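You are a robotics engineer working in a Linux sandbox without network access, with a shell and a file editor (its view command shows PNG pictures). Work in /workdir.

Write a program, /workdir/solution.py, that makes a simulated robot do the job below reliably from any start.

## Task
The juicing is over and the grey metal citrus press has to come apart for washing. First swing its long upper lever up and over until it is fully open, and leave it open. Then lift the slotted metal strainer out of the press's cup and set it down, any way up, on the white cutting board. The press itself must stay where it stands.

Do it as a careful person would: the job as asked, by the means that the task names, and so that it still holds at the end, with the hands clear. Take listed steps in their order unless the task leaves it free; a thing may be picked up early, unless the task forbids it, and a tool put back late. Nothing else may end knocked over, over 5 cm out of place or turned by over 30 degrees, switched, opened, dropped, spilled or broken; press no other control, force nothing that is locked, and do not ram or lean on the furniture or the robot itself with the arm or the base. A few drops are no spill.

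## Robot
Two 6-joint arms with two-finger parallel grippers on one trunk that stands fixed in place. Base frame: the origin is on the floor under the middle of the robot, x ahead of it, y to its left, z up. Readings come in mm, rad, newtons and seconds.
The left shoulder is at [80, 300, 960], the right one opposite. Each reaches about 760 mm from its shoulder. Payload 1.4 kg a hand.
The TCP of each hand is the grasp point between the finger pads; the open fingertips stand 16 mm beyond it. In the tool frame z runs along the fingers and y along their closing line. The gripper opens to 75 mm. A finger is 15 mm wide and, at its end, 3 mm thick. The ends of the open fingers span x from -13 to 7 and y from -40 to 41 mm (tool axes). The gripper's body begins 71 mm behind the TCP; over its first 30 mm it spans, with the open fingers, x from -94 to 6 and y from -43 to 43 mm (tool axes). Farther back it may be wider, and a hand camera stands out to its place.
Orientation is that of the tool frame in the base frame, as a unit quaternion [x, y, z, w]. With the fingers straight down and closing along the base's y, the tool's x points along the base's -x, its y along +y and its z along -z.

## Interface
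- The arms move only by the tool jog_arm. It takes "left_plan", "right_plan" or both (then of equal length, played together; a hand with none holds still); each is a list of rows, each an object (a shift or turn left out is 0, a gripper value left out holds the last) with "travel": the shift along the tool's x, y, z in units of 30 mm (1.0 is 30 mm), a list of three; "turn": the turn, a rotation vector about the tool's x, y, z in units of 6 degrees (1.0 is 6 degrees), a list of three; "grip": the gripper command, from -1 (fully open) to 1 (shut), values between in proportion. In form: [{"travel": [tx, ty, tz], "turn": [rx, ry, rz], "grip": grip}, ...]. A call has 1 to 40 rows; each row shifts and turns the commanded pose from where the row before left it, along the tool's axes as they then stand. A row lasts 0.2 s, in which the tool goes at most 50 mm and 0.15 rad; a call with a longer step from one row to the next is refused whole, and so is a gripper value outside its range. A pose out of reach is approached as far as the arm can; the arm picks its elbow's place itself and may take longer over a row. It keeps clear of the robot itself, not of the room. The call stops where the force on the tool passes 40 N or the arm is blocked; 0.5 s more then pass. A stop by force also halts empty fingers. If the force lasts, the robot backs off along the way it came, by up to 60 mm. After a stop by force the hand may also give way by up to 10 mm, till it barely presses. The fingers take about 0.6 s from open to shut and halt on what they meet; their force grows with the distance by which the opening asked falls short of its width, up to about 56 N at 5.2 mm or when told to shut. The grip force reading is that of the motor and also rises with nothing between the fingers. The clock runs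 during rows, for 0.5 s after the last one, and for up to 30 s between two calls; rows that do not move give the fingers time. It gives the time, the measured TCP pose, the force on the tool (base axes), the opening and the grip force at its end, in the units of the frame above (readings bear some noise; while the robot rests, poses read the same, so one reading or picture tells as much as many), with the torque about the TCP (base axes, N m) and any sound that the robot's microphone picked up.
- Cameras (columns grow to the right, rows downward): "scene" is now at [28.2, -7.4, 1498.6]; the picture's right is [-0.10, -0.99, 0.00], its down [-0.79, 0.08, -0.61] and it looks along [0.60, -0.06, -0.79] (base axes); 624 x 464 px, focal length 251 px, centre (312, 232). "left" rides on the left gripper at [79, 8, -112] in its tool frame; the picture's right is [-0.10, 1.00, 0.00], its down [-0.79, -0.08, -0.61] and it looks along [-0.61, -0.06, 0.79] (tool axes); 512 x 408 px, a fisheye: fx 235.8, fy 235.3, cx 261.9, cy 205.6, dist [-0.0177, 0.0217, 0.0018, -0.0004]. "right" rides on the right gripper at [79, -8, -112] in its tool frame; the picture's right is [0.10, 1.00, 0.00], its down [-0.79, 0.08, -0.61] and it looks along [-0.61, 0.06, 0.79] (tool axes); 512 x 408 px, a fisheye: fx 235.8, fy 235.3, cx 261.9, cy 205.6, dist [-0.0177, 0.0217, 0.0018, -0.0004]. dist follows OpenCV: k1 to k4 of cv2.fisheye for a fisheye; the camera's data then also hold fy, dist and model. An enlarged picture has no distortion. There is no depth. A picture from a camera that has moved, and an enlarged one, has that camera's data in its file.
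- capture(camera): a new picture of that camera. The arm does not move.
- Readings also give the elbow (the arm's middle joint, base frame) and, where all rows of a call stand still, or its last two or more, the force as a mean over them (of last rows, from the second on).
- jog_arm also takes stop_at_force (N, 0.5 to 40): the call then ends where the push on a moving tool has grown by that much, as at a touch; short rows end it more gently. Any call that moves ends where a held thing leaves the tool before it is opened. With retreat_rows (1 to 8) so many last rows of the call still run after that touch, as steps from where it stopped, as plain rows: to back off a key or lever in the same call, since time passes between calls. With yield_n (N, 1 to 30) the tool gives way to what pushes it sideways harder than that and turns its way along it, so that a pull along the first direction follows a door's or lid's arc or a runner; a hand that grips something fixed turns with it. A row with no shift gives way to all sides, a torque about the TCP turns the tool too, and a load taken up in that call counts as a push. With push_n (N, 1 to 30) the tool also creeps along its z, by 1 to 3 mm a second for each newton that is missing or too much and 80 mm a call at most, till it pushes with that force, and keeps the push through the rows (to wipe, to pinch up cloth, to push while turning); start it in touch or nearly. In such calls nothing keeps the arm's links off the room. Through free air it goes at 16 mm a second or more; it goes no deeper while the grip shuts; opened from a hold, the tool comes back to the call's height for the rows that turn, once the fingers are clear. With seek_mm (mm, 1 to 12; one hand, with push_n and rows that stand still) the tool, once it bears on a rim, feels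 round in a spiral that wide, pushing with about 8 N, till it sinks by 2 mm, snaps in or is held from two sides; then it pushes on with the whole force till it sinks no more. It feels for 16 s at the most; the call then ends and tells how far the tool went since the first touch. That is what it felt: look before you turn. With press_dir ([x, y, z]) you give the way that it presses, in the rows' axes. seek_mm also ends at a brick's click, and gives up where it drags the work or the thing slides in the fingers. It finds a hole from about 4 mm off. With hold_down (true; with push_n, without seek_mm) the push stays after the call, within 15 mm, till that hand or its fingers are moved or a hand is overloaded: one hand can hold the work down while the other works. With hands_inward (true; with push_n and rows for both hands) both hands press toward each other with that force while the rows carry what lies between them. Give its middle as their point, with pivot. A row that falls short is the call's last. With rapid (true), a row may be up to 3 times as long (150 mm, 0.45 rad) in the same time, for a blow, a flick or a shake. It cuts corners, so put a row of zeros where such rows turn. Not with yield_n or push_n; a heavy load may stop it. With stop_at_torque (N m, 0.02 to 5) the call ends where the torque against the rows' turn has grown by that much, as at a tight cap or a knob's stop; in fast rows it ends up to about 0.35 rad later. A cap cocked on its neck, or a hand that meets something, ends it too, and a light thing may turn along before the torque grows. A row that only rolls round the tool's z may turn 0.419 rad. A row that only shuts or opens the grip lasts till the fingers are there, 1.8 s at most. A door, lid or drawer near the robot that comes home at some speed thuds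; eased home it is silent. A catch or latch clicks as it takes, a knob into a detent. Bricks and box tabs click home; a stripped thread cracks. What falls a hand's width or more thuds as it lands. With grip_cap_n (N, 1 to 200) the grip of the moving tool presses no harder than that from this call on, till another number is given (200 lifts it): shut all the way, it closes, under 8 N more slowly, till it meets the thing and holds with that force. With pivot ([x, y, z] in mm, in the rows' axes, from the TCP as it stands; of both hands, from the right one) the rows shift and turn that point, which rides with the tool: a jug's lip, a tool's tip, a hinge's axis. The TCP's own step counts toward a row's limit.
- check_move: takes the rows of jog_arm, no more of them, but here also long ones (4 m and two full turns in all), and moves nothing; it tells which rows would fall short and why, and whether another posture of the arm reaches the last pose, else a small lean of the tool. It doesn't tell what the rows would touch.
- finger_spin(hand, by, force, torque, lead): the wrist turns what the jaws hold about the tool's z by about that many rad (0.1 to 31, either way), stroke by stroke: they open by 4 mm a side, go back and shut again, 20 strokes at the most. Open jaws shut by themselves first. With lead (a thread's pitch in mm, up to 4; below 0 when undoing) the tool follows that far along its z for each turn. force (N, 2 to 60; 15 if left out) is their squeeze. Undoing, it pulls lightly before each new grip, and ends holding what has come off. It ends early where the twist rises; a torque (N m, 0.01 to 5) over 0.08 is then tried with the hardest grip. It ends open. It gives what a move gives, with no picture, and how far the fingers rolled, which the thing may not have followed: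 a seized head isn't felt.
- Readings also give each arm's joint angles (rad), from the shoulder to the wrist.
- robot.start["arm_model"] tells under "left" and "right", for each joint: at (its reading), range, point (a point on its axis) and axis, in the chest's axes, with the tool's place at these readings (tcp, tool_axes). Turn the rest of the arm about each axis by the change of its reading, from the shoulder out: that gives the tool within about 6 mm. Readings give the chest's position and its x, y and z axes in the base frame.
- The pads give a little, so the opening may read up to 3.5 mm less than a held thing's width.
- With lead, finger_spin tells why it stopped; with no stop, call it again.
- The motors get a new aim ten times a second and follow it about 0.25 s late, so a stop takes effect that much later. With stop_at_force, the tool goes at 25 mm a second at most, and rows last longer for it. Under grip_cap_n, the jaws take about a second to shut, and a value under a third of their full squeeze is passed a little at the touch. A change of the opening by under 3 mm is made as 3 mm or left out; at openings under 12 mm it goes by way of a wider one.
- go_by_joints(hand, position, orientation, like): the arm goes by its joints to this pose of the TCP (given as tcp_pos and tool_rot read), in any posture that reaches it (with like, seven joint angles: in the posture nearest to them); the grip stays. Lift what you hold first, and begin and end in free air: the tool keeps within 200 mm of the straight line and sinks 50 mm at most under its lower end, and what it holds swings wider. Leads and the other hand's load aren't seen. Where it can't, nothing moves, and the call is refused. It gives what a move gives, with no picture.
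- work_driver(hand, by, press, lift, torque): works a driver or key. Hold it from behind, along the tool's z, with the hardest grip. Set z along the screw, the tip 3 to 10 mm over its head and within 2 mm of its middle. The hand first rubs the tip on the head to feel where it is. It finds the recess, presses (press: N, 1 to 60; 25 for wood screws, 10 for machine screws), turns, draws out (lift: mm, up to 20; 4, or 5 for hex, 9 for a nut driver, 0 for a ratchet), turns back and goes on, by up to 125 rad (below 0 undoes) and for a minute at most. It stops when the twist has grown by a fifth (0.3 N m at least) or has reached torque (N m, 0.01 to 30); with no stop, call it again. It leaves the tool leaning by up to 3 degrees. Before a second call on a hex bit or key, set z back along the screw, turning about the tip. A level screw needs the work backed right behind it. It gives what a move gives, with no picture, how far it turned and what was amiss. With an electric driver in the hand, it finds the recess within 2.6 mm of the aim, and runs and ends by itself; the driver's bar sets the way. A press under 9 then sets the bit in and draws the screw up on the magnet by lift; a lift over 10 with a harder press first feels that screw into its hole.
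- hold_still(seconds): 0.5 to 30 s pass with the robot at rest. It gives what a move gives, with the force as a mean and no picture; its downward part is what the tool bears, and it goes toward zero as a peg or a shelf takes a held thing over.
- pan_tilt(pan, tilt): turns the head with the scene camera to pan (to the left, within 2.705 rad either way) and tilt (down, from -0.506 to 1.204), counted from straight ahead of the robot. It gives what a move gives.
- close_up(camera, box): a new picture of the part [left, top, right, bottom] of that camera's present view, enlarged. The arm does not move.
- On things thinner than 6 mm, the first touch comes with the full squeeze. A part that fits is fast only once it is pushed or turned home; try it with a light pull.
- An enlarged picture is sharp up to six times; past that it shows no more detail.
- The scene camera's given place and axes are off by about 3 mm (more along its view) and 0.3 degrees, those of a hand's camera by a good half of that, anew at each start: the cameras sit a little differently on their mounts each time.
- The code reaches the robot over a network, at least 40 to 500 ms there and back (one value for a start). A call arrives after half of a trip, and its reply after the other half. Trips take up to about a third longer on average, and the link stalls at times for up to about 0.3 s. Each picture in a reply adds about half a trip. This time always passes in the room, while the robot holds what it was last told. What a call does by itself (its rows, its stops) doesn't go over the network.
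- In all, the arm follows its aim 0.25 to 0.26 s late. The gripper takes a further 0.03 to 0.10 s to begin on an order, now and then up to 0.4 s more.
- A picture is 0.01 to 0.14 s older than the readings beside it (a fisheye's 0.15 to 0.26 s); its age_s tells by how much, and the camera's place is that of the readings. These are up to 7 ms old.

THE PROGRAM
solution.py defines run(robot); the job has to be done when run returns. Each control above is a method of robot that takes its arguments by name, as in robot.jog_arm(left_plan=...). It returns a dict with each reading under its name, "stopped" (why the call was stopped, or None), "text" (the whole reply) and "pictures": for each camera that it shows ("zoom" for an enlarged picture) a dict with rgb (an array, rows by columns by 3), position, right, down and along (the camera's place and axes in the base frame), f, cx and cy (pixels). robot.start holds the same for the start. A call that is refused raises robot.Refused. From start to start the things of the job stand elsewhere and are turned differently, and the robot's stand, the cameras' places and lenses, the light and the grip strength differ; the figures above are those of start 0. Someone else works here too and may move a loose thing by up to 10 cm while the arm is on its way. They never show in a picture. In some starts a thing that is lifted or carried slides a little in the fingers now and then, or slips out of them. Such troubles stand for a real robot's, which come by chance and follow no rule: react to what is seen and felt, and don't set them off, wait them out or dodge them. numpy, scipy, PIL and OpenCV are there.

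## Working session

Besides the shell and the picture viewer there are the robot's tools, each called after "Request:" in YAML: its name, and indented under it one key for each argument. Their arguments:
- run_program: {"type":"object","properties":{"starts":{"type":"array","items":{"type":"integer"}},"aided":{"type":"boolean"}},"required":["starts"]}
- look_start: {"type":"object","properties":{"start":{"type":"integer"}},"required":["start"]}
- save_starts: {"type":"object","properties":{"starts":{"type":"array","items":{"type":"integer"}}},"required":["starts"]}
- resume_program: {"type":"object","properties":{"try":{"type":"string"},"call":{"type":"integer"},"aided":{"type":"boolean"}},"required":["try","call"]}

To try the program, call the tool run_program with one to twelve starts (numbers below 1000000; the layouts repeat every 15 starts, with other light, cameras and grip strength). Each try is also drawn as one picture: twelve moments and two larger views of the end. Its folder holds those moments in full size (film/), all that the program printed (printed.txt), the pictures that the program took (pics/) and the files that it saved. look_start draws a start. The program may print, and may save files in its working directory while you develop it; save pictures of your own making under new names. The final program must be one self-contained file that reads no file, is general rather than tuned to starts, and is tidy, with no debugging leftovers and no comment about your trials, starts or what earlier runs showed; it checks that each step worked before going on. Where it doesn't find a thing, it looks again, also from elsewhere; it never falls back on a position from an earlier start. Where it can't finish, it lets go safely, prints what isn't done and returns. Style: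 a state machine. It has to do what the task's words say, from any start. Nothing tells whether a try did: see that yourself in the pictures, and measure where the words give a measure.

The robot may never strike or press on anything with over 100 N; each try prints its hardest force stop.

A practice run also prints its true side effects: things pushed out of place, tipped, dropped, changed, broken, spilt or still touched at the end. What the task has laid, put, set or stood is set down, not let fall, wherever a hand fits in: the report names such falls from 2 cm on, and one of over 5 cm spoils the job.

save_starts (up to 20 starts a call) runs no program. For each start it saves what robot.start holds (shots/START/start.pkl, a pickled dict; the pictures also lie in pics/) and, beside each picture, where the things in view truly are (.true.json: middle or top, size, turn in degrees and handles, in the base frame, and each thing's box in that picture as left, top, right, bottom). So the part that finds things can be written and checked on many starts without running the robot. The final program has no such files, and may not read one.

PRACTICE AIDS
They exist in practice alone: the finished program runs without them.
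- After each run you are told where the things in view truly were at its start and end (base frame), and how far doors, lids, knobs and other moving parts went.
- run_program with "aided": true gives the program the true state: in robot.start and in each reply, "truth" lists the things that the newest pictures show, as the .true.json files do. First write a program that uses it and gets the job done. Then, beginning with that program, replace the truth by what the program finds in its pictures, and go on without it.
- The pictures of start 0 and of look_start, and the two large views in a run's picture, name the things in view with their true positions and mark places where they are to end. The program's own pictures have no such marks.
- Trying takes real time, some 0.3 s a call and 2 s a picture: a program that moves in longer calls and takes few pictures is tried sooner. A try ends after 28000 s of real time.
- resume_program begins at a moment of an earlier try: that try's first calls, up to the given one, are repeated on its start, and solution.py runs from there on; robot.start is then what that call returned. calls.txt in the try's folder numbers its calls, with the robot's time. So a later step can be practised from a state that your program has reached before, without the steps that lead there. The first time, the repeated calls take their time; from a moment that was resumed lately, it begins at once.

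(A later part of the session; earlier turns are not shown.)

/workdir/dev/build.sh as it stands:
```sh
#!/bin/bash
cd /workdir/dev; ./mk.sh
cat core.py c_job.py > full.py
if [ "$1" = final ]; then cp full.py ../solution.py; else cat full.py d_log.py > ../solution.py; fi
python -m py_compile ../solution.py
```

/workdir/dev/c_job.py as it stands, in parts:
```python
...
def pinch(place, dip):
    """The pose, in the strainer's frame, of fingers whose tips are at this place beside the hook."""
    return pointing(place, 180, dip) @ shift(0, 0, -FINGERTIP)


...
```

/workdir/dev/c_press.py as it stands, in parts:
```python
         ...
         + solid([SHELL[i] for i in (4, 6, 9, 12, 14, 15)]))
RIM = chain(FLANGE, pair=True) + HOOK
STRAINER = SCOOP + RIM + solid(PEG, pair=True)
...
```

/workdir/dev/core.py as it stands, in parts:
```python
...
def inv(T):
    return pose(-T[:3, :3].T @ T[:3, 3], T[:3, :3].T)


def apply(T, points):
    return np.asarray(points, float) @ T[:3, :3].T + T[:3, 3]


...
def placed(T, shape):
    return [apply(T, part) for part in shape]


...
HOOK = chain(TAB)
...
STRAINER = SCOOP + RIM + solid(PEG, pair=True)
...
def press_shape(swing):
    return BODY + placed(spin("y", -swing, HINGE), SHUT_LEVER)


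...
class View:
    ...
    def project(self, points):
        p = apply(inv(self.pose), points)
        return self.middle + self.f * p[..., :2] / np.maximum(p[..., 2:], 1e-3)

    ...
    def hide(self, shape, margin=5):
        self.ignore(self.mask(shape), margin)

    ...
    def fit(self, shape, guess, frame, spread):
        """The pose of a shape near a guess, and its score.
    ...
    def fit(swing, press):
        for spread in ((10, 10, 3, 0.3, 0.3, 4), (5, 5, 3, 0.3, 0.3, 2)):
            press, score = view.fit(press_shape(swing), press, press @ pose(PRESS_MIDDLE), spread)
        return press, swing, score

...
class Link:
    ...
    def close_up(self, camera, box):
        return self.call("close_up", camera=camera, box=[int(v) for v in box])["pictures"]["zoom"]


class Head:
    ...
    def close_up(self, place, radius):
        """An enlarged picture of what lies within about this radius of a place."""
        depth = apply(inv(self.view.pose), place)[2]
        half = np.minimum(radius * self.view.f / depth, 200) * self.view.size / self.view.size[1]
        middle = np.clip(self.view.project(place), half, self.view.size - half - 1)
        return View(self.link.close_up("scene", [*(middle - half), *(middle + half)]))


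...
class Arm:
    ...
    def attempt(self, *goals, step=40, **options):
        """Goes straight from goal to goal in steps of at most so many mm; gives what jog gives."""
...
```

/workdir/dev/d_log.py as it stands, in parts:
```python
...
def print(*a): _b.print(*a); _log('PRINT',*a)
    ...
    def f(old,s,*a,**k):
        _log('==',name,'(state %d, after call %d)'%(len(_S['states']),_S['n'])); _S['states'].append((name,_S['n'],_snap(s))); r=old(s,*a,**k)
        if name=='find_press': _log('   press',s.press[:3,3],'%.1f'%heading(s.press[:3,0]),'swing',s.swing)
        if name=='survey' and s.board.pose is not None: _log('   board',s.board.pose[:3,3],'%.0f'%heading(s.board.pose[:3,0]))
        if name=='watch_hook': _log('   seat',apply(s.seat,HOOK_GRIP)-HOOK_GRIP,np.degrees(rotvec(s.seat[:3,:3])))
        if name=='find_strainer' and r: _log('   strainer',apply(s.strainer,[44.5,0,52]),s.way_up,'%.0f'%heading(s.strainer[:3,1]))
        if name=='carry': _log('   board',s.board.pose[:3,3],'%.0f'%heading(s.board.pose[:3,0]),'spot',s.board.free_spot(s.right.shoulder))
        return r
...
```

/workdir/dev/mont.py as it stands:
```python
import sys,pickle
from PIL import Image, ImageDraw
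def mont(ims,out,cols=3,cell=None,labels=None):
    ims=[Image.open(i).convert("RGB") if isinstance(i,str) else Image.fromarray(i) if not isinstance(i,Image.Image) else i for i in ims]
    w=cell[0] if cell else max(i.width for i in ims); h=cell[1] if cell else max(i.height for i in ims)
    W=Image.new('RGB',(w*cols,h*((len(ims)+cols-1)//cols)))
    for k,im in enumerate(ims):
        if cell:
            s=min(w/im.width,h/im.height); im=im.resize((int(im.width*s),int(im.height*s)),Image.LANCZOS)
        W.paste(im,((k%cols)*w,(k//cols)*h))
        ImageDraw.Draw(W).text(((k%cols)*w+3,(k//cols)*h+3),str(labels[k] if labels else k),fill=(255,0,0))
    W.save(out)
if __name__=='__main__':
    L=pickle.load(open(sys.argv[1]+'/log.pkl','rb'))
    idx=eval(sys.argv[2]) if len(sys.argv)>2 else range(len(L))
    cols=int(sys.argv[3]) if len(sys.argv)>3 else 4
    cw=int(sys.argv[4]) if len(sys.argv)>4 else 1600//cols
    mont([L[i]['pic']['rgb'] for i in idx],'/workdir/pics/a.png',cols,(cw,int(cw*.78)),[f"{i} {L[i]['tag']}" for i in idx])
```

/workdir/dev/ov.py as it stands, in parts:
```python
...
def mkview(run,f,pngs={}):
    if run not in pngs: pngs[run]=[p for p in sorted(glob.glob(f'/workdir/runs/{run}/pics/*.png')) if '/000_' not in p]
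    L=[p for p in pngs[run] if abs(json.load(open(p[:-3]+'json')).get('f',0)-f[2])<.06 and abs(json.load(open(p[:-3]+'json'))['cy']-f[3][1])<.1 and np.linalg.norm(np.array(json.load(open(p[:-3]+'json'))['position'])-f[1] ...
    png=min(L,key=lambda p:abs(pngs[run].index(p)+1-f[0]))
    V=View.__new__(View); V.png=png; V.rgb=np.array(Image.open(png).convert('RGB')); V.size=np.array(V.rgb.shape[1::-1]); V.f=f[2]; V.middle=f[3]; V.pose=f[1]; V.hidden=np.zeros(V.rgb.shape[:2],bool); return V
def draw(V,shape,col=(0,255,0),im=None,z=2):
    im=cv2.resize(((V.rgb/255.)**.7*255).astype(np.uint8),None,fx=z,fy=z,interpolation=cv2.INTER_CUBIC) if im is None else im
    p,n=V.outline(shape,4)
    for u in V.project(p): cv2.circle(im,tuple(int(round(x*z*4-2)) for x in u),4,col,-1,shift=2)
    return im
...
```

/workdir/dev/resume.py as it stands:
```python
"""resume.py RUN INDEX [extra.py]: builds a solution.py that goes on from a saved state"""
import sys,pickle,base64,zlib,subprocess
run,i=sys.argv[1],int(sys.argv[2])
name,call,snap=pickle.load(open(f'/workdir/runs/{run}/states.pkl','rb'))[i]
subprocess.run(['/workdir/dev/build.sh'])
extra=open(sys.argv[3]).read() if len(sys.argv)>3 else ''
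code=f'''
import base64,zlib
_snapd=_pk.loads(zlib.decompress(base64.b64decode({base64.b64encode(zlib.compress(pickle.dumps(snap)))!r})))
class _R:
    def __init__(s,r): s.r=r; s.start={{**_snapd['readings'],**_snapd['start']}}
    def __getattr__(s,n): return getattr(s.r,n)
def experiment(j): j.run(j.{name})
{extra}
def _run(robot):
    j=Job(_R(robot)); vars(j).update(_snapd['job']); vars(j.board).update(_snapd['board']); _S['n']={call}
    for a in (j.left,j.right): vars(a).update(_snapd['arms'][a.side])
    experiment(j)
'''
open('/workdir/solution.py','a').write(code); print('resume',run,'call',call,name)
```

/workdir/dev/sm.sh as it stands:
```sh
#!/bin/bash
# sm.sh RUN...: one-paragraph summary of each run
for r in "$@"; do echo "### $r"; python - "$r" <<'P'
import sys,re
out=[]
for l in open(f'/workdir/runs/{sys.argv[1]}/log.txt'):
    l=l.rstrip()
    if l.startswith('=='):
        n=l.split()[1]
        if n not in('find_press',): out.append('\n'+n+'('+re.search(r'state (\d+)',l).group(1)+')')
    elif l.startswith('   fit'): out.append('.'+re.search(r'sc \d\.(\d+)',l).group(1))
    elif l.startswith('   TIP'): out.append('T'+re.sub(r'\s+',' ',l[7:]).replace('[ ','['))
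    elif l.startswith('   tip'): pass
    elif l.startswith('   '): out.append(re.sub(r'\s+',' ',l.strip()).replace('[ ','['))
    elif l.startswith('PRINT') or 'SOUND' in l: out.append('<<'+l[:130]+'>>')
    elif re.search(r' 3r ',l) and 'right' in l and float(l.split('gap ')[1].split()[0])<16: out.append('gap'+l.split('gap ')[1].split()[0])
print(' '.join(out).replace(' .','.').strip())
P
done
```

```bash
cd /workdir/dev; ./sm.sh 018_start38 | cut -c1-260 | head -18;  ./sm.sh 018_start43 | cut -c1-260| head -18; ./sm.sh 018_start44 018_start31 018_start39 018_start35 | cut -c1-330
```

```text
### 018_start38
.69.72 
survey(0).68.70.28.28 press [554.8 119.9 910. ] -117.5 swing 0 
fork_lever(2).77.66.67 
swing_lever(3) 
survey(4).38.37.68.71 press [554.8 120.7 910. ] -117.3 swing 143 board [456. -372. 921.] 90 
watch_hook(6).70.68.42.25.11.15 <<PRINT watch_hook: the strainer is not in the cup>> 
back_off(7) 
survey(8).38.38.68.71 press [554.7 120.7 910. ] -117.3 swing 143 
find_strainer(10).29.29.36.36.34.34.39.30.32.27.39.39.36.37.30.32.21.38.31.30.35.35.26.25.25.28.31.30.26.26.32.28.46.39.27.35.36.35.48.47.38.33.25.33.28.28.23.24.31.30.31.36.24.26.30.31.33.30.34.32.31.34.39.36.39.40.29.30.30.28.39.39.33.31.30.40.38.38.36.37.26
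watch_hook(11).70.67.49.12.06.05 <<PRINT watch_hook: the strainer is not in the cup>> 
back_off(12) 
survey(13).38.38.66.70 press [554.8 120.8 910. ] -116.9 swing 143 
find_strainer(15).33.34.35.38.34.35.30.30.32.27.32.40.30.29.33.32.29.31.34.35.29.31.35.40.30.30.34.35.26.21.27.26.30.44.38.38.32.32.30.38.28.37.56.31.51.52.38.50 strainer [556.7 340. 943.7] back -160 board [456. -372. 921.] 90 
pick_up(16) <<PRINT pick_up: the strainer lies out of reach>> 
back_off(17) 
survey(18).39.39.68.72 press [554.6 120.8 910. ] -117.3 swing 143 
find_strainer(20).33.33.34.34.33.30.31.32.37.36.36.36.28.28.36.32.39.41.21.20.26.28.20.21.29.29.28.31.27.27.33.34.41.42.37.38.32.32.40.34.32.28.34.29.29.35.37.30.35.32.38.38.38.40.33.34.32.28.35.41.27.23.28.27.29.28.26.26.31.31.23.23.29.33.34.32.37.34.27.38.31
### 018_start43
.76.68 
survey(0).25.25.25.24.26.27.64.70.26.28 press [549. 116. 910.] -117.3 swing 0 
fork_lever(2).79.70.72 
swing_lever(3) 
survey(4).39.42.70.74 press [549. 116.5 910. ] -116.9 swing 143 board [540. -364. 921.] 112 
watch_hook(6).67.62.82 seat [-0.1 -0. 0.2] [0. 0. -0.] 
reach_hook(7).60 T[141.6 6.5 145.3].55 T[115.6 -5.2 86. ].54.93 T[90.3 0.8 82. ].59.85 T[79.3 2.3 73.2].61.83 T[70.6 -0.6 72.6] 
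pinch_hook(8) gap9.2 gap8.6 
lift_out(9).56.66.69.69.70.41.37 in hand: tip [72.9 0.4 72.2] flat dip 109.6 side -0.8 
carry(10).77.78.70.77.71.71.26 in hand: tip [74.2 0.4 73.8] flat dip 111.1 side -0.7 board [540. -364. 921.] 112 spot [509.5 -408.7 921. ] 
set_down(11).76.76.77.76.72.69.28 in hand: tip [73.7 0.6 74. ] flat dip 111.2 side -0.5 
survey(12).38.40.68.71 press [548. 116.1 910. ] -116.9 swing 143 
find_strainer(14).49.48.27.29.34.33.21.14.22.20.13.09.25.25.35.35.31.32.24.23.30.22.22.22.29.23.31.27.29.26.50.48.33.29.40.39.23.22.25.22.12.11.28.24.28.27.23.27.16.19.23.21.17.17.31.28.33.38.31.26.45.44.32.30.28.28.26.21.37.37.28.29.34.27.37.36.29.28.27.26.24
watch_hook(15).62.58.00.09.13.07 <<PRINT watch_hook: the strainer is not in the cup>> 
back_off(16) 
survey(17).39.39.67.70 press [548. 116.1 910. ] -116.9 swing 143 
find_strainer(19).49.48.32.31.34.37.22.14.21.24.10.11.23.20.36.34.21.21.25.26.36.35.30.30.24.23.23.24.22.18.49.45.29.35.37.38.23.23.18.19.12.12.25.25.27.20.20.21.23.29.27.25.20.21.21.22.30.31.18.20.46.44.31.32.25.28.27.23.36.36.21.22.30.31.36.29.27.29.24.24.21
### 018_start44
.72.73 
survey(0).73.73.34.33 press [544. 109.9 910. ] -117.1 swing 0 
fork_lever(2).81.71.74 
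swing_lever(3) 
survey(4).41.41.72.72 press [544. 110.6 910. ] -117.0 swing 143 board [516. -396. 921.] 98 
watch_hook(6).72.70.79 seat [0.1 -0. 0.3] [0. 0. -0.] 
reach_hook(7).63 T[155.8 -3.6 154.2].58 T[115.9 -2.1 84.8].56.94 T[92.3 1.3 78.8].57.87 T[76.2 1.4 77.2].65.84 T[73.3 -0.5 68.8].62.83 T[71. 0.3 71.4] 
pinch_hook(8) gap11.6.63.94 T[72.3 -1.2 73.2] gap9.1 gap8.9 
lift_out(9) <<PRINT lift_out: the right arm: stopped in row 21 (right hand): the held thing left the tool; the commanded pose is now the measure>> 
back_off(10) 
survey(11).38.39.70.70 press [542. 109.3 910. ] -117.1 swing 143 board [516. -396. 921.] 96 
watch_hook(13).67.64.08.20.19.12 <<PRINT watch_hook: the strainer is not in the cup>> 
back_off(14) 
survey(15).39.40.70.71 press [542.1 109.3 910. ] -117.0 swing 143 
find_strainer(17).41.27.65.65.31.32 strainer [537. -156.3 922.1] dome 81 board [516. -396. 921.] 96 
pick_up(18).59 T[-40.5 -49.9 93.9].63 T[-6.7 -44.6 76.8].57 T[11.4 -38.4 65. ].55 T[26.3 -36. 58. ] gap2.3 gap1.9.49.56.52.63.58.31.39 in hand: tip [30.8 -35.9 55.9] flat dip -61.6 side -0.5 
carry(19).61.65.66.64.62.48.27 in hand: tip [29.3 -36. 56.3] flat dip -61.3 side 0.9 board [516. -396. 921.] 96 spot [461.8 -311.2 921. ] 
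set_down(20).63.65.64.64.61.61.30 in hand: tip [27.4 -36.4 56.6] flat dip -60.9 side 2.2 
survey(21).40.40.70.71 press [542.1 109.3 910. ] -117.1 swing 143 
find_strainer(23).35.39.62.62.45.45 strainer [464.3 -308.9 935. ] dome 96 <<PRINT The lever is open and the strainer lies on the board.>> board [516. -396. 921.] 98
### 018_start31
.72.70 
survey(0).70.73.28.31 press [554.5 115.4 910. ] -117.6 swing 0 
fork_lever(2).78.69.71 
swing_lever(3) 
survey(4).36.39.69.72 press [554.6 116.1 910. ] -117.1 swing 143 board [476. -292. 921.] 84 
watch_hook(6).69.69.68 seat [0.7 -0. 0.2] [-0. -0. -0.] 
reach_hook(7).55 T[143.1 3.5 153.5].57 T[114.7 -2.8 83.3].51.87 T[90.7 -1. 78.9].52.80 T[77.6 3.2 79.4].63.89 T[71. -3.3 69.2].66.90 T[70.9 -1.2 70.6] 
pinch_hook(8) gap12.0.60.90 T[73.7 -0.5 71. ].58.91 T[72.3 1.2 72.3] gap9.8 gap9.4 
lift_out(9) <<PRINT lift_out: the right arm: stopped in row 13 (right hand): the held thing left the tool; the commanded pose is now the measure>> 
back_off(10) 
survey(11).37.38.69.72 press [554.9 116.2 910. ] -116.9 swing 143 board [476. -292. 921.] 84 
watch_hook(13).71.67.71 seat [-0. 0. 0.7] [-0. -0. -0.] 
reach_hook(14).54 T[146.4 3.8 150.5].55 T[111.8 -2.9 86.7].53.85 T[91. -1. 80.2].53.86 T[76.8 3.6 78.4].67.92 T[72. -3.3 67.7].55.89 T[71.9 -1.1 72.4] 
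pinch_hook(15) gap10.4 gap9.9 
lift_out(16).67.67.68.69.68.65.33 in hand: tip [70.7 0.2 72.7] flat dip 108.3 side -0.1 
carry(17).72.74.75.76.72.77.29 in hand: tip [72.5 -0.1 73.1] flat dip 100.0 side -0.2 board [476. -292. 921.] 84 spot [426. -337. 921.] 
set_down(18).75.75.76.74.74.73.22 in hand: tip [72.1 -0. 73.8] flat dip 100.9 side -0.3 
survey(19).37.37.68.71 press [555. 116.3 910. ] -116.8 swing 143 
find_strainer(21).57.57.37.35.31.32 strainer [425.9 -335.7 957.4] back -92 <<PRINT The lever is open and the strainer lies on the board.>> board [476. -292. 921.] 84
### 018_start39
.70.64 
survey(0).30.28.20.19.34.34.68.70.27.30 press [612.3 162.6 910. ] -117.3 swing 0 
fork_lever(2).76.68.69 
swing_lever(3) 
survey(4).37.40.70.72 press [612.3 163.4 910. ] -117.0 swing 143 board [536. -304. 921.] 104 
watch_hook(6).69.68.89 seat [0.1 0. 0.2] [0. 0. 0.] 
reach_hook(7).54 T[147.5 11.4 140.7].53 T[109.4 -0.4 93.2].53.87 T[89.8 -0.6 81.6].54.88 T[78.1 0.4 76. ].60.92 T[70.5 1.7 72.8] 
pinch_hook(8) gap11.8.57.87 T[72.2 -1.1 75.4].65.92 T[74.9 -2.6 67.9].69.90 T[72.6 -1.7 69.2].58.91 T[71.4 -0.5 74.5].55.92 T[69.3 0.5 75.2].64.89 T[74.5 1.7 69.2].57.88 T[74.3 -0.7 73. ] gap9.1 gap8.8 
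lift_out(9).71.72.74.73.72.42.30 in hand: tip [73.2 -0.5 72.5] flat dip 112.3 side -0.7 
carry(10).75.78.79.79.78.76.26 in hand: tip [74.1 -0.3 72.5] flat dip 108.3 side -0.5 board [536. -304. 921.] 104 spot [499.6 -344. 921. ] 
set_down(11).76.77.71.72.75.75.21 in hand: tip [73.4 0.1 72.9] flat dip 109.0 side -0.4 
survey(12).36.38.69.71 press [612.5 163.8 910. ] -117.1 swing 143 
find_strainer(14).54.53.34.34.27.30.20.19.19.19.09.09.26.27.27.29.20.21.21.16.32.32.17.14.28.25.29.28.32.32.52.53.33.29.29.30.19.14.22.15.13.16.33.23.30.33.23.20.29.29.28.29.19.20.24.23.17.18.30.23.57.57.36.35.32.27 strainer [516.8 -346.9 957.6] back -90 <<PRINT The lever is open and the strainer lies on the board.>> board [536.
### 018_start35
.73.60 
survey(0).50.49.22.23.70.71.29.29 press [650.5 105.9 910. ] -117.3 swing 0 
fork_lever(2).78.70.72 
swing_lever(3) 
survey(4).40.41.71.73 press [650.5 107. 910. ] -116.0 swing 143 board [576. -336. 921.] 78 
watch_hook(6).71.70.77 seat [-0.1 -0. 0.3] [-0. 0. -0.] 
reach_hook(7).61 T[158.6 0.4 152.5].59 T[115. 4.4 91. ].58.94 T[89.8 1.6 79.4].57.93 T[78. 1.2 75.1].60.87 T[72.1 -0.1 70.4] 
pinch_hook(8) gap9.0 gap8.6 
lift_out(9).60.64.65.68.68.64.39 in hand: tip [73. 0.4 68.9] flat dip 109.1 side 0.1 
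carry(10).74.75.75.75.73.66.24 in hand: tip [73.9 -0. 70.6] flat dip 110.8 side -0.2 board [576. -336. 921.] 78 spot [517.4 -395.1 921. ] 
set_down(11).76.77.78.76.77.77.27 in hand: tip [73.6 0.1 71. ] flat dip 111.1 side -0.3 
survey(12).42.42.71.72 press [649.3 105.7 910. ] -116.7 swing 143 
find_strainer(14).54.54.31.27.33.31.15.18.23.20.19.13.26.28.20.22.26.17.22.16.17.17.13.14.30.30.28.31.31.29.54.55.29.28.41.39.14.19.23.21.18.20.28.29.20.22.25.28.31.32.27.28.32.31.25.25.26.25.21.21.52.50.31.33.28.30.06.07.06.07.06.05.21.23.31.34.18.20.19.26.21.20.21.20.33.30.26.27.30.29.54.53.28.31.31.27.14.18.22.22.18.14.28.29.
watch_hook(15).66.63.15.23.04.03 <<PRINT watch_hook: the strainer is not in the cup>> 
back_off(16) 
survey(17).39.40.70.71 press [649.2 105.6 910. ] -116.7 swing 143 
find_strainer(19).54.54.29.29.30.32.14.18.22.22.18.14.28.29.20.22.28.21.36.34.36.32.33.33.32.32.32.33.28.26.55.55.27.29.40.37 strainer [528.9 -396.7 956.5] back -102 <<PRINT The lever is open and the strainer lies on the board.>> board [572. -336. 921.] 78
```

```bash
cd /workdir/dev; export OMP_NUM_THREADS=1; for r in 018_start44 018_start31; do grep -A8 -m1 "== lift_out" ../runs/$r/log.txt | cut -c1-220; grep -B3 -m1 "== lift_out" ../runs/$r/log.txt | cut -c1-200; done; python - <<'E'
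from ov import *
ims=[]
for run in ('018_start38',):
    F=pickle.load(open(f'../runs/{run}/fits.pkl','rb')); i=[i for i,f in enumerate(F) if f[4]==3][0]; f=F[i]; V=mkview(run,f)
    im=draw(V,placed(F[i-1][8],press_shape(143))); V.hide(placed(F[i-1][8],press_shape(143)),2); draw(V,placed(f[8],HOOK),(255,0,0),im); ims.append(im[::-1,::-1].copy())
for run in ('018_start43','018_start35','018_start39'):
    F=pickle.load(open(f'../runs/{run}/fits.pkl','rb')); f=[f for f in F if f[7]==(5,5,2,2,2,5)][0]; V=mkview(run,f); ims.append(draw(V,placed(f[8],STRAINER)))
F=pickle.load(open(f'../runs/018_start38/fits.pkl','rb')); f=max([f for f in F if f[7]==(5,5,2,2,2,5)],key=lambda f:f[9]); V=mkview('018_start38',f); ims.append(draw(V,placed(f[8],STRAINER)))
F=pickle.load(open(f'../runs/018_start44/fits.pkl','rb')); f=max([f for f in F if f[7]==(5,5,2,2,2,5)],key=lambda f:f[9]); V=mkview('018_start44',f); ims.append(draw(V,placed(f[8],STRAINER)))
mont(ims,'/tmp/m.png',3,(600,500))
E
```

```text
== lift_out (state 9, after call 52)
#53 106.3s right 21r [ 495.1    3.8 1099.1] az 63 dip 22 err [ 3.   4.1 -2.4] F [-2.3  0.3 -0.1] gap 0.0 44.3 stopped in row 21 (right hand): the held thing left the tool; the commanded pose is now the measured one
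PRINT lift_out: the right arm: stopped in row 21 (right hand): the held thing left the tool; the commanded pose is now the measured one
== back_off (state 10, after call 53)
#54 108.1s right 3r [ 495.1    3.7 1099.1] az 63 dip 22 err [ 0.  -0.1  0. ] F [1.3 0.4 0.5] gap 34.0 0.1 
#55 109.6s left 3r [ 431.5   77.5 1053.2] az -27 dip 28 err [-1.3 -0.   6. ] F [-0.1 -0.7 -0.2] gap 75.0 0.0 
#56 112.2s right 8r [ 466.9  -52.8 1147.2] az 63 dip 22 err [ 1.8  1.3 -7.7] F [-1.   0.8 -2.3] gap 34.0 0.0 
#57 117.4s right 21r [ 253.7 -491.  1059.2] az -43 dip 70 err [ 3.7 -1.  -0.8] F [ 3.3 -0.5  1.1] gap 34.0 0.0 
#58 120.1s left 8r [ 375.3  105.4 1115.5] az -28 dip 28 err [-1.2 -0.6 -0.2] F [ 0.5 -0.1 -3.2] gap 75.0 0.0 
   TIP [72.3 -1.2 73.2]
#51 99.4s right 3r [511.6  39.8 985.9] az 61 dip 21 err [-1.  -1.5  0.5] F [-2.  -1.2 -0.6] gap 9.1 30.7 
#52 100.9s right 3r [511.6  39.7 985.9] az 61 dip 21 err [-1.  -1.6  0.5] F [-2.9 -1.8  0.5] gap 8.9 60.1 
== lift_out (state 9, after call 52)
== lift_out (state 9, after call 54)
#55 103.1s right 21r [ 506.1   26.3 1058.7] az 64 dip 21 err [ 14.8  34.1 -42.2] F [0.  0.1 1. ] gap 0.0 40.8 stopped in row 13 (right hand): the held thing left the tool; the commanded pose is now the measured one
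PRINT lift_out: the right arm: stopped in row 13 (right hand): the held thing left the tool; the commanded pose is now the measured one
== back_off (state 10, after call 55)
#56 104.8s right 3r [ 505.9   26.5 1058.7] az 64 dip 21 err [-0.2  0.2  0. ] F [-0.9  0.   0.2] gap 34.0 0.1 
#57 106.3s left 3r [ 442.9   81.  1051.7] az -27 dip 28 err [-0.5 -2.2  4.5] F [-0.3  0.5  0.9] gap 74.5 0.0 
#58 108.8s right 8r [ 479.7  -30.5 1105.9] az 64 dip 22 err [ 2.   1.8 -8.4] F [ 0.4  1.5 -1.9] gap 34.0 0.1 
#59 113.9s right 21r [ 254.4 -489.7 1060.5] az -44 dip 70 err [4.4 0.3 0.5] F [ 1.5 -0.6  1.9] gap 34.0 0.1 
#60 116.4s left 8r [ 387.4  108.2 1112.4] az -27 dip 28 err [-0.4 -1.3 -1.8] F [ 0.1  0.5 -1.8] gap 74.5 0.0 
   TIP [72.3  1.2 72.3]
#53 97.8s right 3r [510.5  34.1 987.6] az 64 dip 21 err [-0.9 -2.   0.7] F [-5.2 -3.8 -0.8] gap 9.8 25.5 
#54 99.3s right 3r [510.5  34.1 987.6] az 64 dip 21 err [-0.9 -2.   0.7] F [-4.1 -2.3 -0.3] gap 9.4 56.0 
== lift_out (state 9, after call 54)
```

View /tmp/m.png

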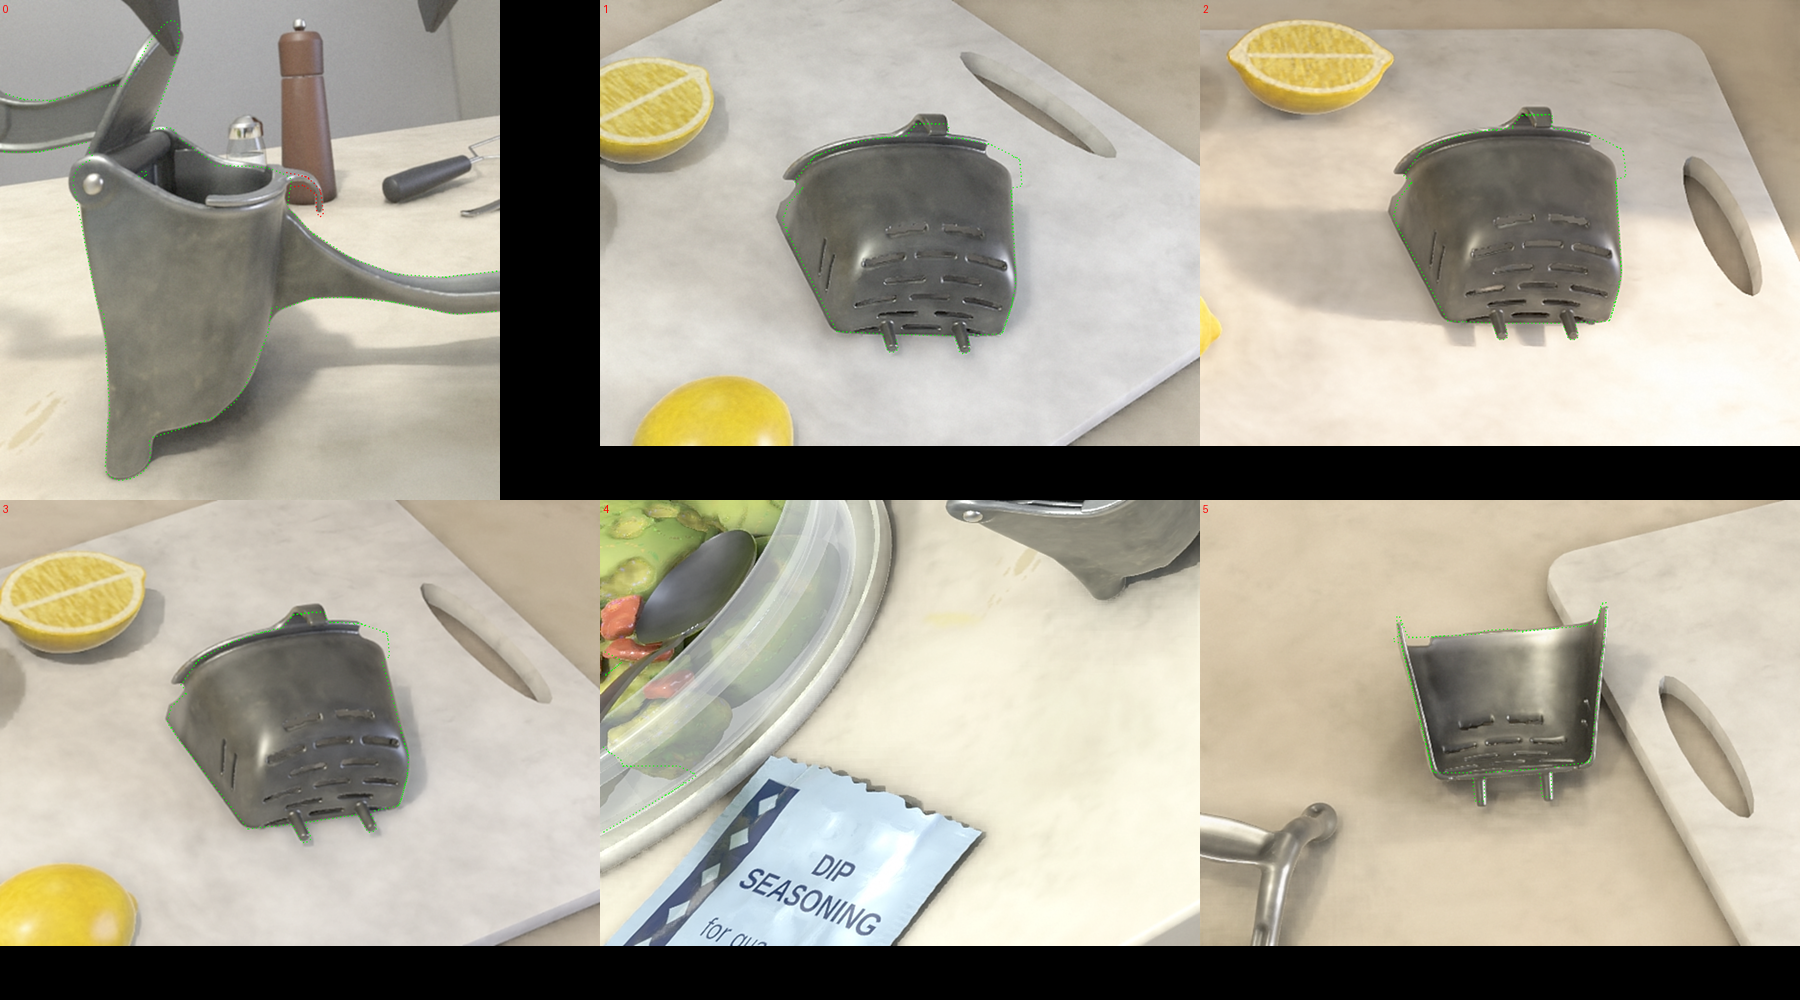

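```bash
cd /workdir/dev; export OMP_NUM_THREADS=1; cat > xa.py <<'E'
def experiment(j):
    arm=j.right; offset = arm.aim @ inv(arm.pose)
    W=np.array(((0,0),(0, 12), (1, 32), (4, 52), (9, 72), (15, 100), (45, 115)))
    for up in (12,24,36,48,60,72,86,100,115):
        t=arm.attempt(offset @ j.work @ pinch(j.hook_grip + (np.interp(up,W[:,1],W[:,0]), 0, up), 22),step=8)
        j.left.close_up(apply(j.profile, list(product((-15, 125), (0,), (45, 215)))))
        if t: break
E
python resume.py 018_start31 9 xa.py
```

```text
resume 018_start31 call 54 lift_out
```

Request:
resume_program:
  try: "018_start31"
  call: 54
  aided: true

```text
start 31: the program ran to its end; ended at 113 s after 12 calls; force stops 0; side effects: slotted strainer was let fall 4 cm into its place; picture: runs/019_start31/film.png
truly, at the start (base frame, mm): citrus press lever middle [526.0, 65.0, 994.0], turned to 143.0 degrees (shut 143.0, open 0.0); slotted strainer middle [528.0, 73.0, 962.0], turned 63.0 degrees; board top [474.0, -292.0, 921.0], turned -95.0 degrees; seasoning sachet middle [424.0, 270.0, 915.0], turned -140.0 degrees; avocado chunk middle [531.0, 275.0, 932.0]; tablespoon middle [524.0, 265.0, 972.0], turned -11.0 degrees; avocado chunk middle [534.0, 310.0, 936.0]; tomato piece middle [541.0, 266.0, 944.0]; dark blue dishcloth middle [454.0, 487.0, 919.0], its own corners [[598.0, 481.0, 914.0], [482.0, 625.0, 916.0], [318.0, 490.0, 913.0], [424.0, 356.0, 918.0]], 82% lying open; avocado chunk middle [550.0, 348.0, 934.0]; tomato piece middle [562.0, 292.0, 955.0]; tomato piece middle [558.0, 353.0, 959.0]; tomato piece middle [564.0, 336.0, 961.0]; avocado chunk middle [561.0, 284.0, 937.0]; tomato piece middle [572.0, 317.0, 954.0]; tomato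 piece middle [571.0, 366.0, 963.0]
truly, at the end (base frame, mm): citrus press lever middle [567.0, 145.0, 1040.0], turned to -0.0 degrees (shut 143.0, open 0.0); slotted strainer middle [528.0, 73.0, 963.0], turned 63.0 degrees; board top [474.0, -292.0, 921.0], turned -95.0 degrees; citrus press middle [509.0, 31.0, 960.0], turned 63.0 degrees; tablespoon middle [524.0, 265.0, 972.0], turned -11.0 degrees; seasoning sachet middle [424.0, 270.0, 915.0], turned -140.0 degrees; avocado chunk middle [531.0, 275.0, 932.0]; peeled avocado half middle [578.0, 248.0, 929.0]; lemon middle [541.0, -207.0, 949.0], turned -65.0 degrees; avocado chunk middle [534.0, 310.0, 936.0]; lemon half middle [422.0, -198.0, 930.0]; tomato piece middle [564.0, 336.0, 961.0]; clear food tub middle [608.0, 309.0, 946.0], turned 90.0 degrees; avocado chunk middle [550.0, 348.0, 934.0]; tomato piece middle [576.0, 352.0, 964.0]; white tub lid middle [607.0, 311.0, 915.0], turned 90.0 degrees
truly, parts that move: citrus press lever turns from 143 (shut) to 0 (open) degrees: 143 at the start, -0 to 143 on the way, -0 at the end; right front ring knob turns from 0 (shut) to 180 (open) degrees: 0 at the start, 0 to 0 on the way, 0 at the end; bowl cupboard drawer slides from 0 (shut) to 380 (open) mm: 0 at the start, 0 to 0 on the way, 0 at the end
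```

```bash
cd /workdir/dev; export OMP_NUM_THREADS=1; cut -c1-200 ../runs/019_start31/log.txt; python - <<'E'
from ov import *
P=[p for p in sorted(glob.glob('../runs/019_start31/pics/*.png')) if '/000_' not in p]
mont([np.array(Image.open(p).convert('RGB'))[::-1,::-1].copy() for p in P[-6:]],'/tmp/m.png',3,(500,500))
E
```

```text
#55 100.8s right 3r [509.9  34.3 991. ] az 64 dip 22 err [-0.7 -1.3 -8.1] F [-0.3 -0.9 -1.3] gap 9.4 55.9 
#56 pic1 close_up left strainer [527, 73, 965] y63 t1; us press [509, 31, 960] y63 t0
#57 103.0s right 3r [510.6  33.7 996.1] az 64 dip 22 err [  0.1  -1.  -15. ] F [-0.7  0.  -2.8] gap 9.4 55.6 
#58 pic2 close_up left strainer [527, 72, 969] y63 t2; us press [509, 31, 960] y63 t0
#59 105.1s right 3r [ 510.3   32.7 1006. ] az 64 dip 22 err [  0.2  -0.8 -17. ] F [-0.1 -0.8 -3.1] gap 9.4 55.9 
#60 pic3 close_up left strainer [527, 72, 978] y63 t3; us press [509, 31, 960] y63 t0
#61 107.1s right 3r [ 509.8   31.6 1018.9] az 64 dip 22 err [  0.4   0.1 -16.1] F [ 0.4  1.6 -2.2] gap 9.2 55.5 
#62 pic4 close_up left strainer [525, 72, 991] y63 t3; us press [509, 31, 960] y63 t0
#63 109.1s right 3r [ 507.7   30.  1029.5] az 64 dip 22 err [ -0.6   1.2 -17.4] F [-0.8 -0.5 -3.1] gap 9.2 55.9 
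#64 pic5 close_up left strainer [523, 71, 1002] y63 t3; us press [509, 31, 960] y63 t0
#65 111.9s right 3r [ 507.4   28.8 1049.8] az 64 dip 21 err [ 0.4  3.1 -9. ] F [-0.2 -0.2 -0.2] gap 0.0 41.2 stopped in row 3 (right hand): the held thing left the tool; the commanded pose is now the 
#66 pic6 close_up left strainer [528, 73, 963] y63 t1; us press [509, 31, 960] y63 t0
```

View /tmp/m.png

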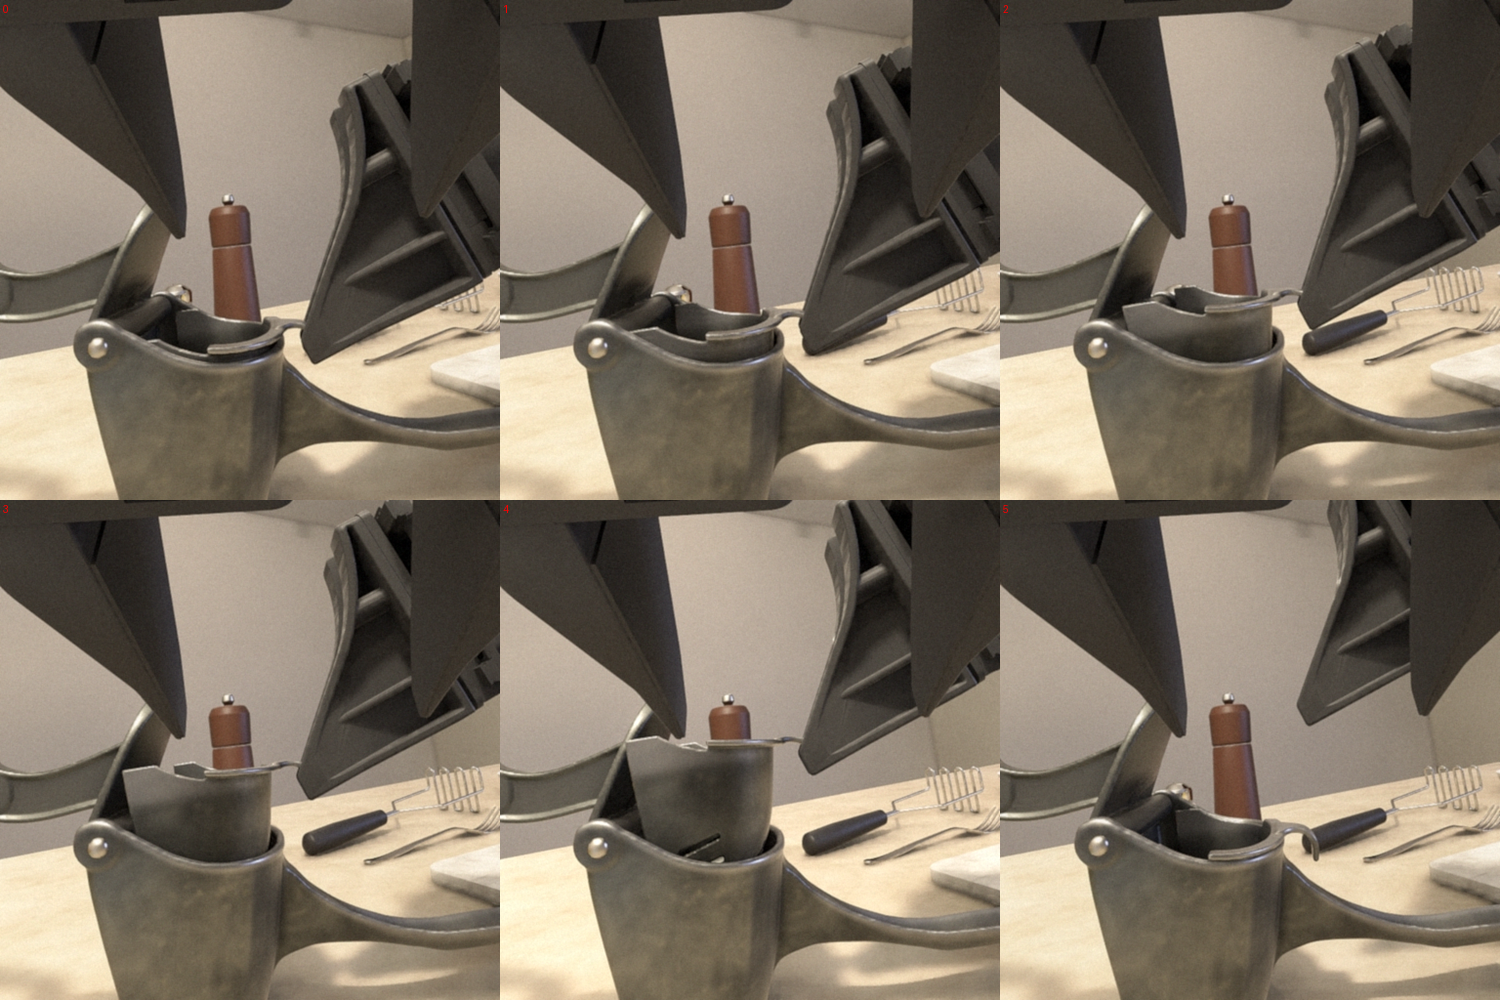

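```bash
cd /workdir/dev; export OMP_NUM_THREADS=1; sed -i 's/^RIM = chain(FLANGE, pair=True) + HOOK/RIM = chain(FLANGE, pair=True)[1::2] + chain(FLANGE[2:], pair=True)[::2] + HOOK/' c_press.py; ./build.sh; cat > t5.py <<'E'
from ov import *
ims=[]
for run in sys.argv[1:]:
    F=pickle.load(open(f'../runs/{run}/fits.pkl','rb')); f=[f for f in F if f[7]==(5,5,2,2,2,5)]; f=max(f[:6],key=lambda f:f[9]); V=mkview(run,f)
    T,sc=V.fit(STRAINER,f[8],f[6],(5,5,2,4,4,5)); print(run,round(f[9],2),round(sc,2),apply(T,[44.5,0,52]).round(1),T[2,:3].round(2))
    c=V.project(apply(T,[44,0,52])*1).astype(int)*2
    ims.append(cv2.copyMakeBorder(draw(V,placed(T,STRAINER)),300,300,300,300,0)[c[1]:c[1]+600,c[0]:c[0]+600])
mont(ims,'/tmp/m.png',3,(500,500))
E
python t5.py 018_start43 018_start35 018_start39 018_start44 018_start31 017_start2
```

```text
018_start43 0.49 0.53 [ 511.  -407.2  957. ] [ 1.    0.03 -0.03]
018_start35 0.54 0.63 [ 531.4 -397.3  957.1] [ 1.    0.03 -0.07]
018_start39 0.54 0.62 [ 515.  -350.1  959.7] [1.   0.01 0.03]
018_start44 0.65 0.67 [ 537.6 -156.5  921.4] [-0.74 -0.05  0.67]
018_start31 0.57 0.67 [ 424.5 -334.5  959.5] [1.   0.01 0.03]
017_start2 0.61 0.64 [ 387.6 -163.2  956.7] [1.   0.02 0.02]
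```

View /tmp/m.png

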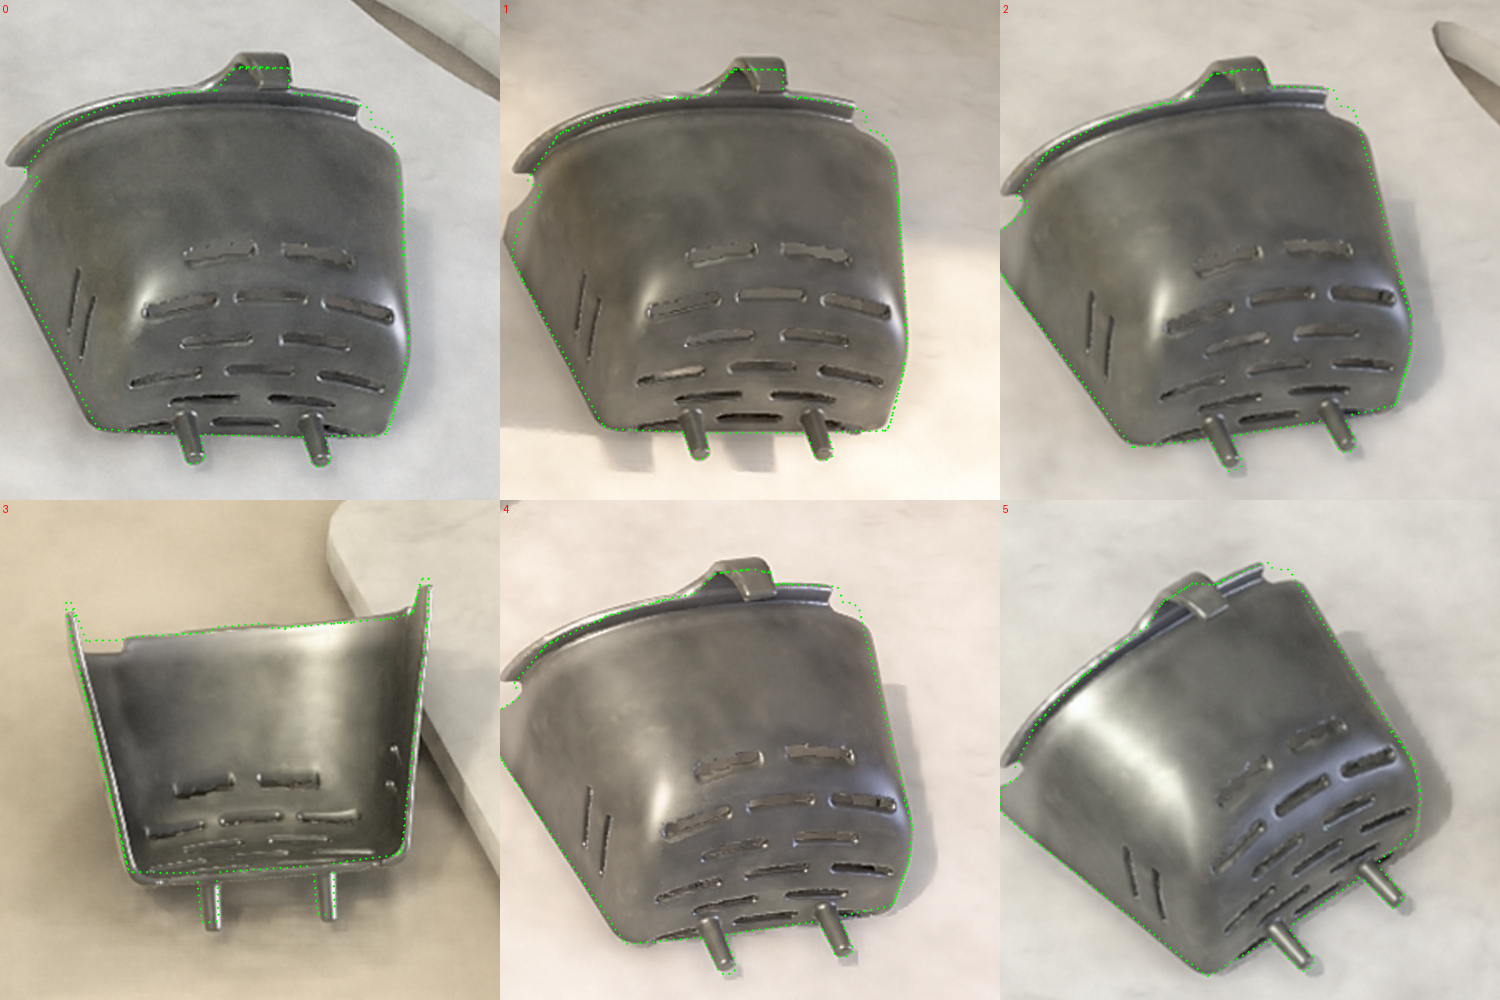

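```bash
cd /workdir/dev; export OMP_NUM_THREADS=1; sed -i 's/^RIM = .*/RIM = chain(FLANGE, pair=True)[1::2] + chain(FLANGE[3:], pair=True)[::2] + HOOK/' c_press.py; ./build.sh; sed -i 's/T,sc=V.fit(STRAINER,f\[8\],f\[6\],(5,5,2,4,4,5))/T,sc=V.fit(STRAINER,f[8],pose(f[6][:3,3],V.pose[:3,:3]),(5,5,20,5,5,5))/' t5.py; python t5.py 018_start43 018_start35 018_start39 018_start44 018_start31 017_start2
```

```text
018_start43 0.49 0.63 [ 506.  -402.3  963.2] [ 1.    0.04 -0.06]
018_start35 0.54 0.64 [ 530.  -396.2  958.7] [ 1.    0.03 -0.06]
018_start39 0.54 0.67 [ 512.5 -348.4  962.6] [1.   0.01 0.03]
018_start44 0.65 0.66 [ 539.  -156.8  919.7] [-0.74 -0.04  0.67]
018_start31 0.57 0.68 [ 423.2 -333.5  961.2] [1.   0.01 0.04]
017_start2 0.61 0.65 [ 385.9 -162.3  959.1] [1.   0.03 0.03]
```

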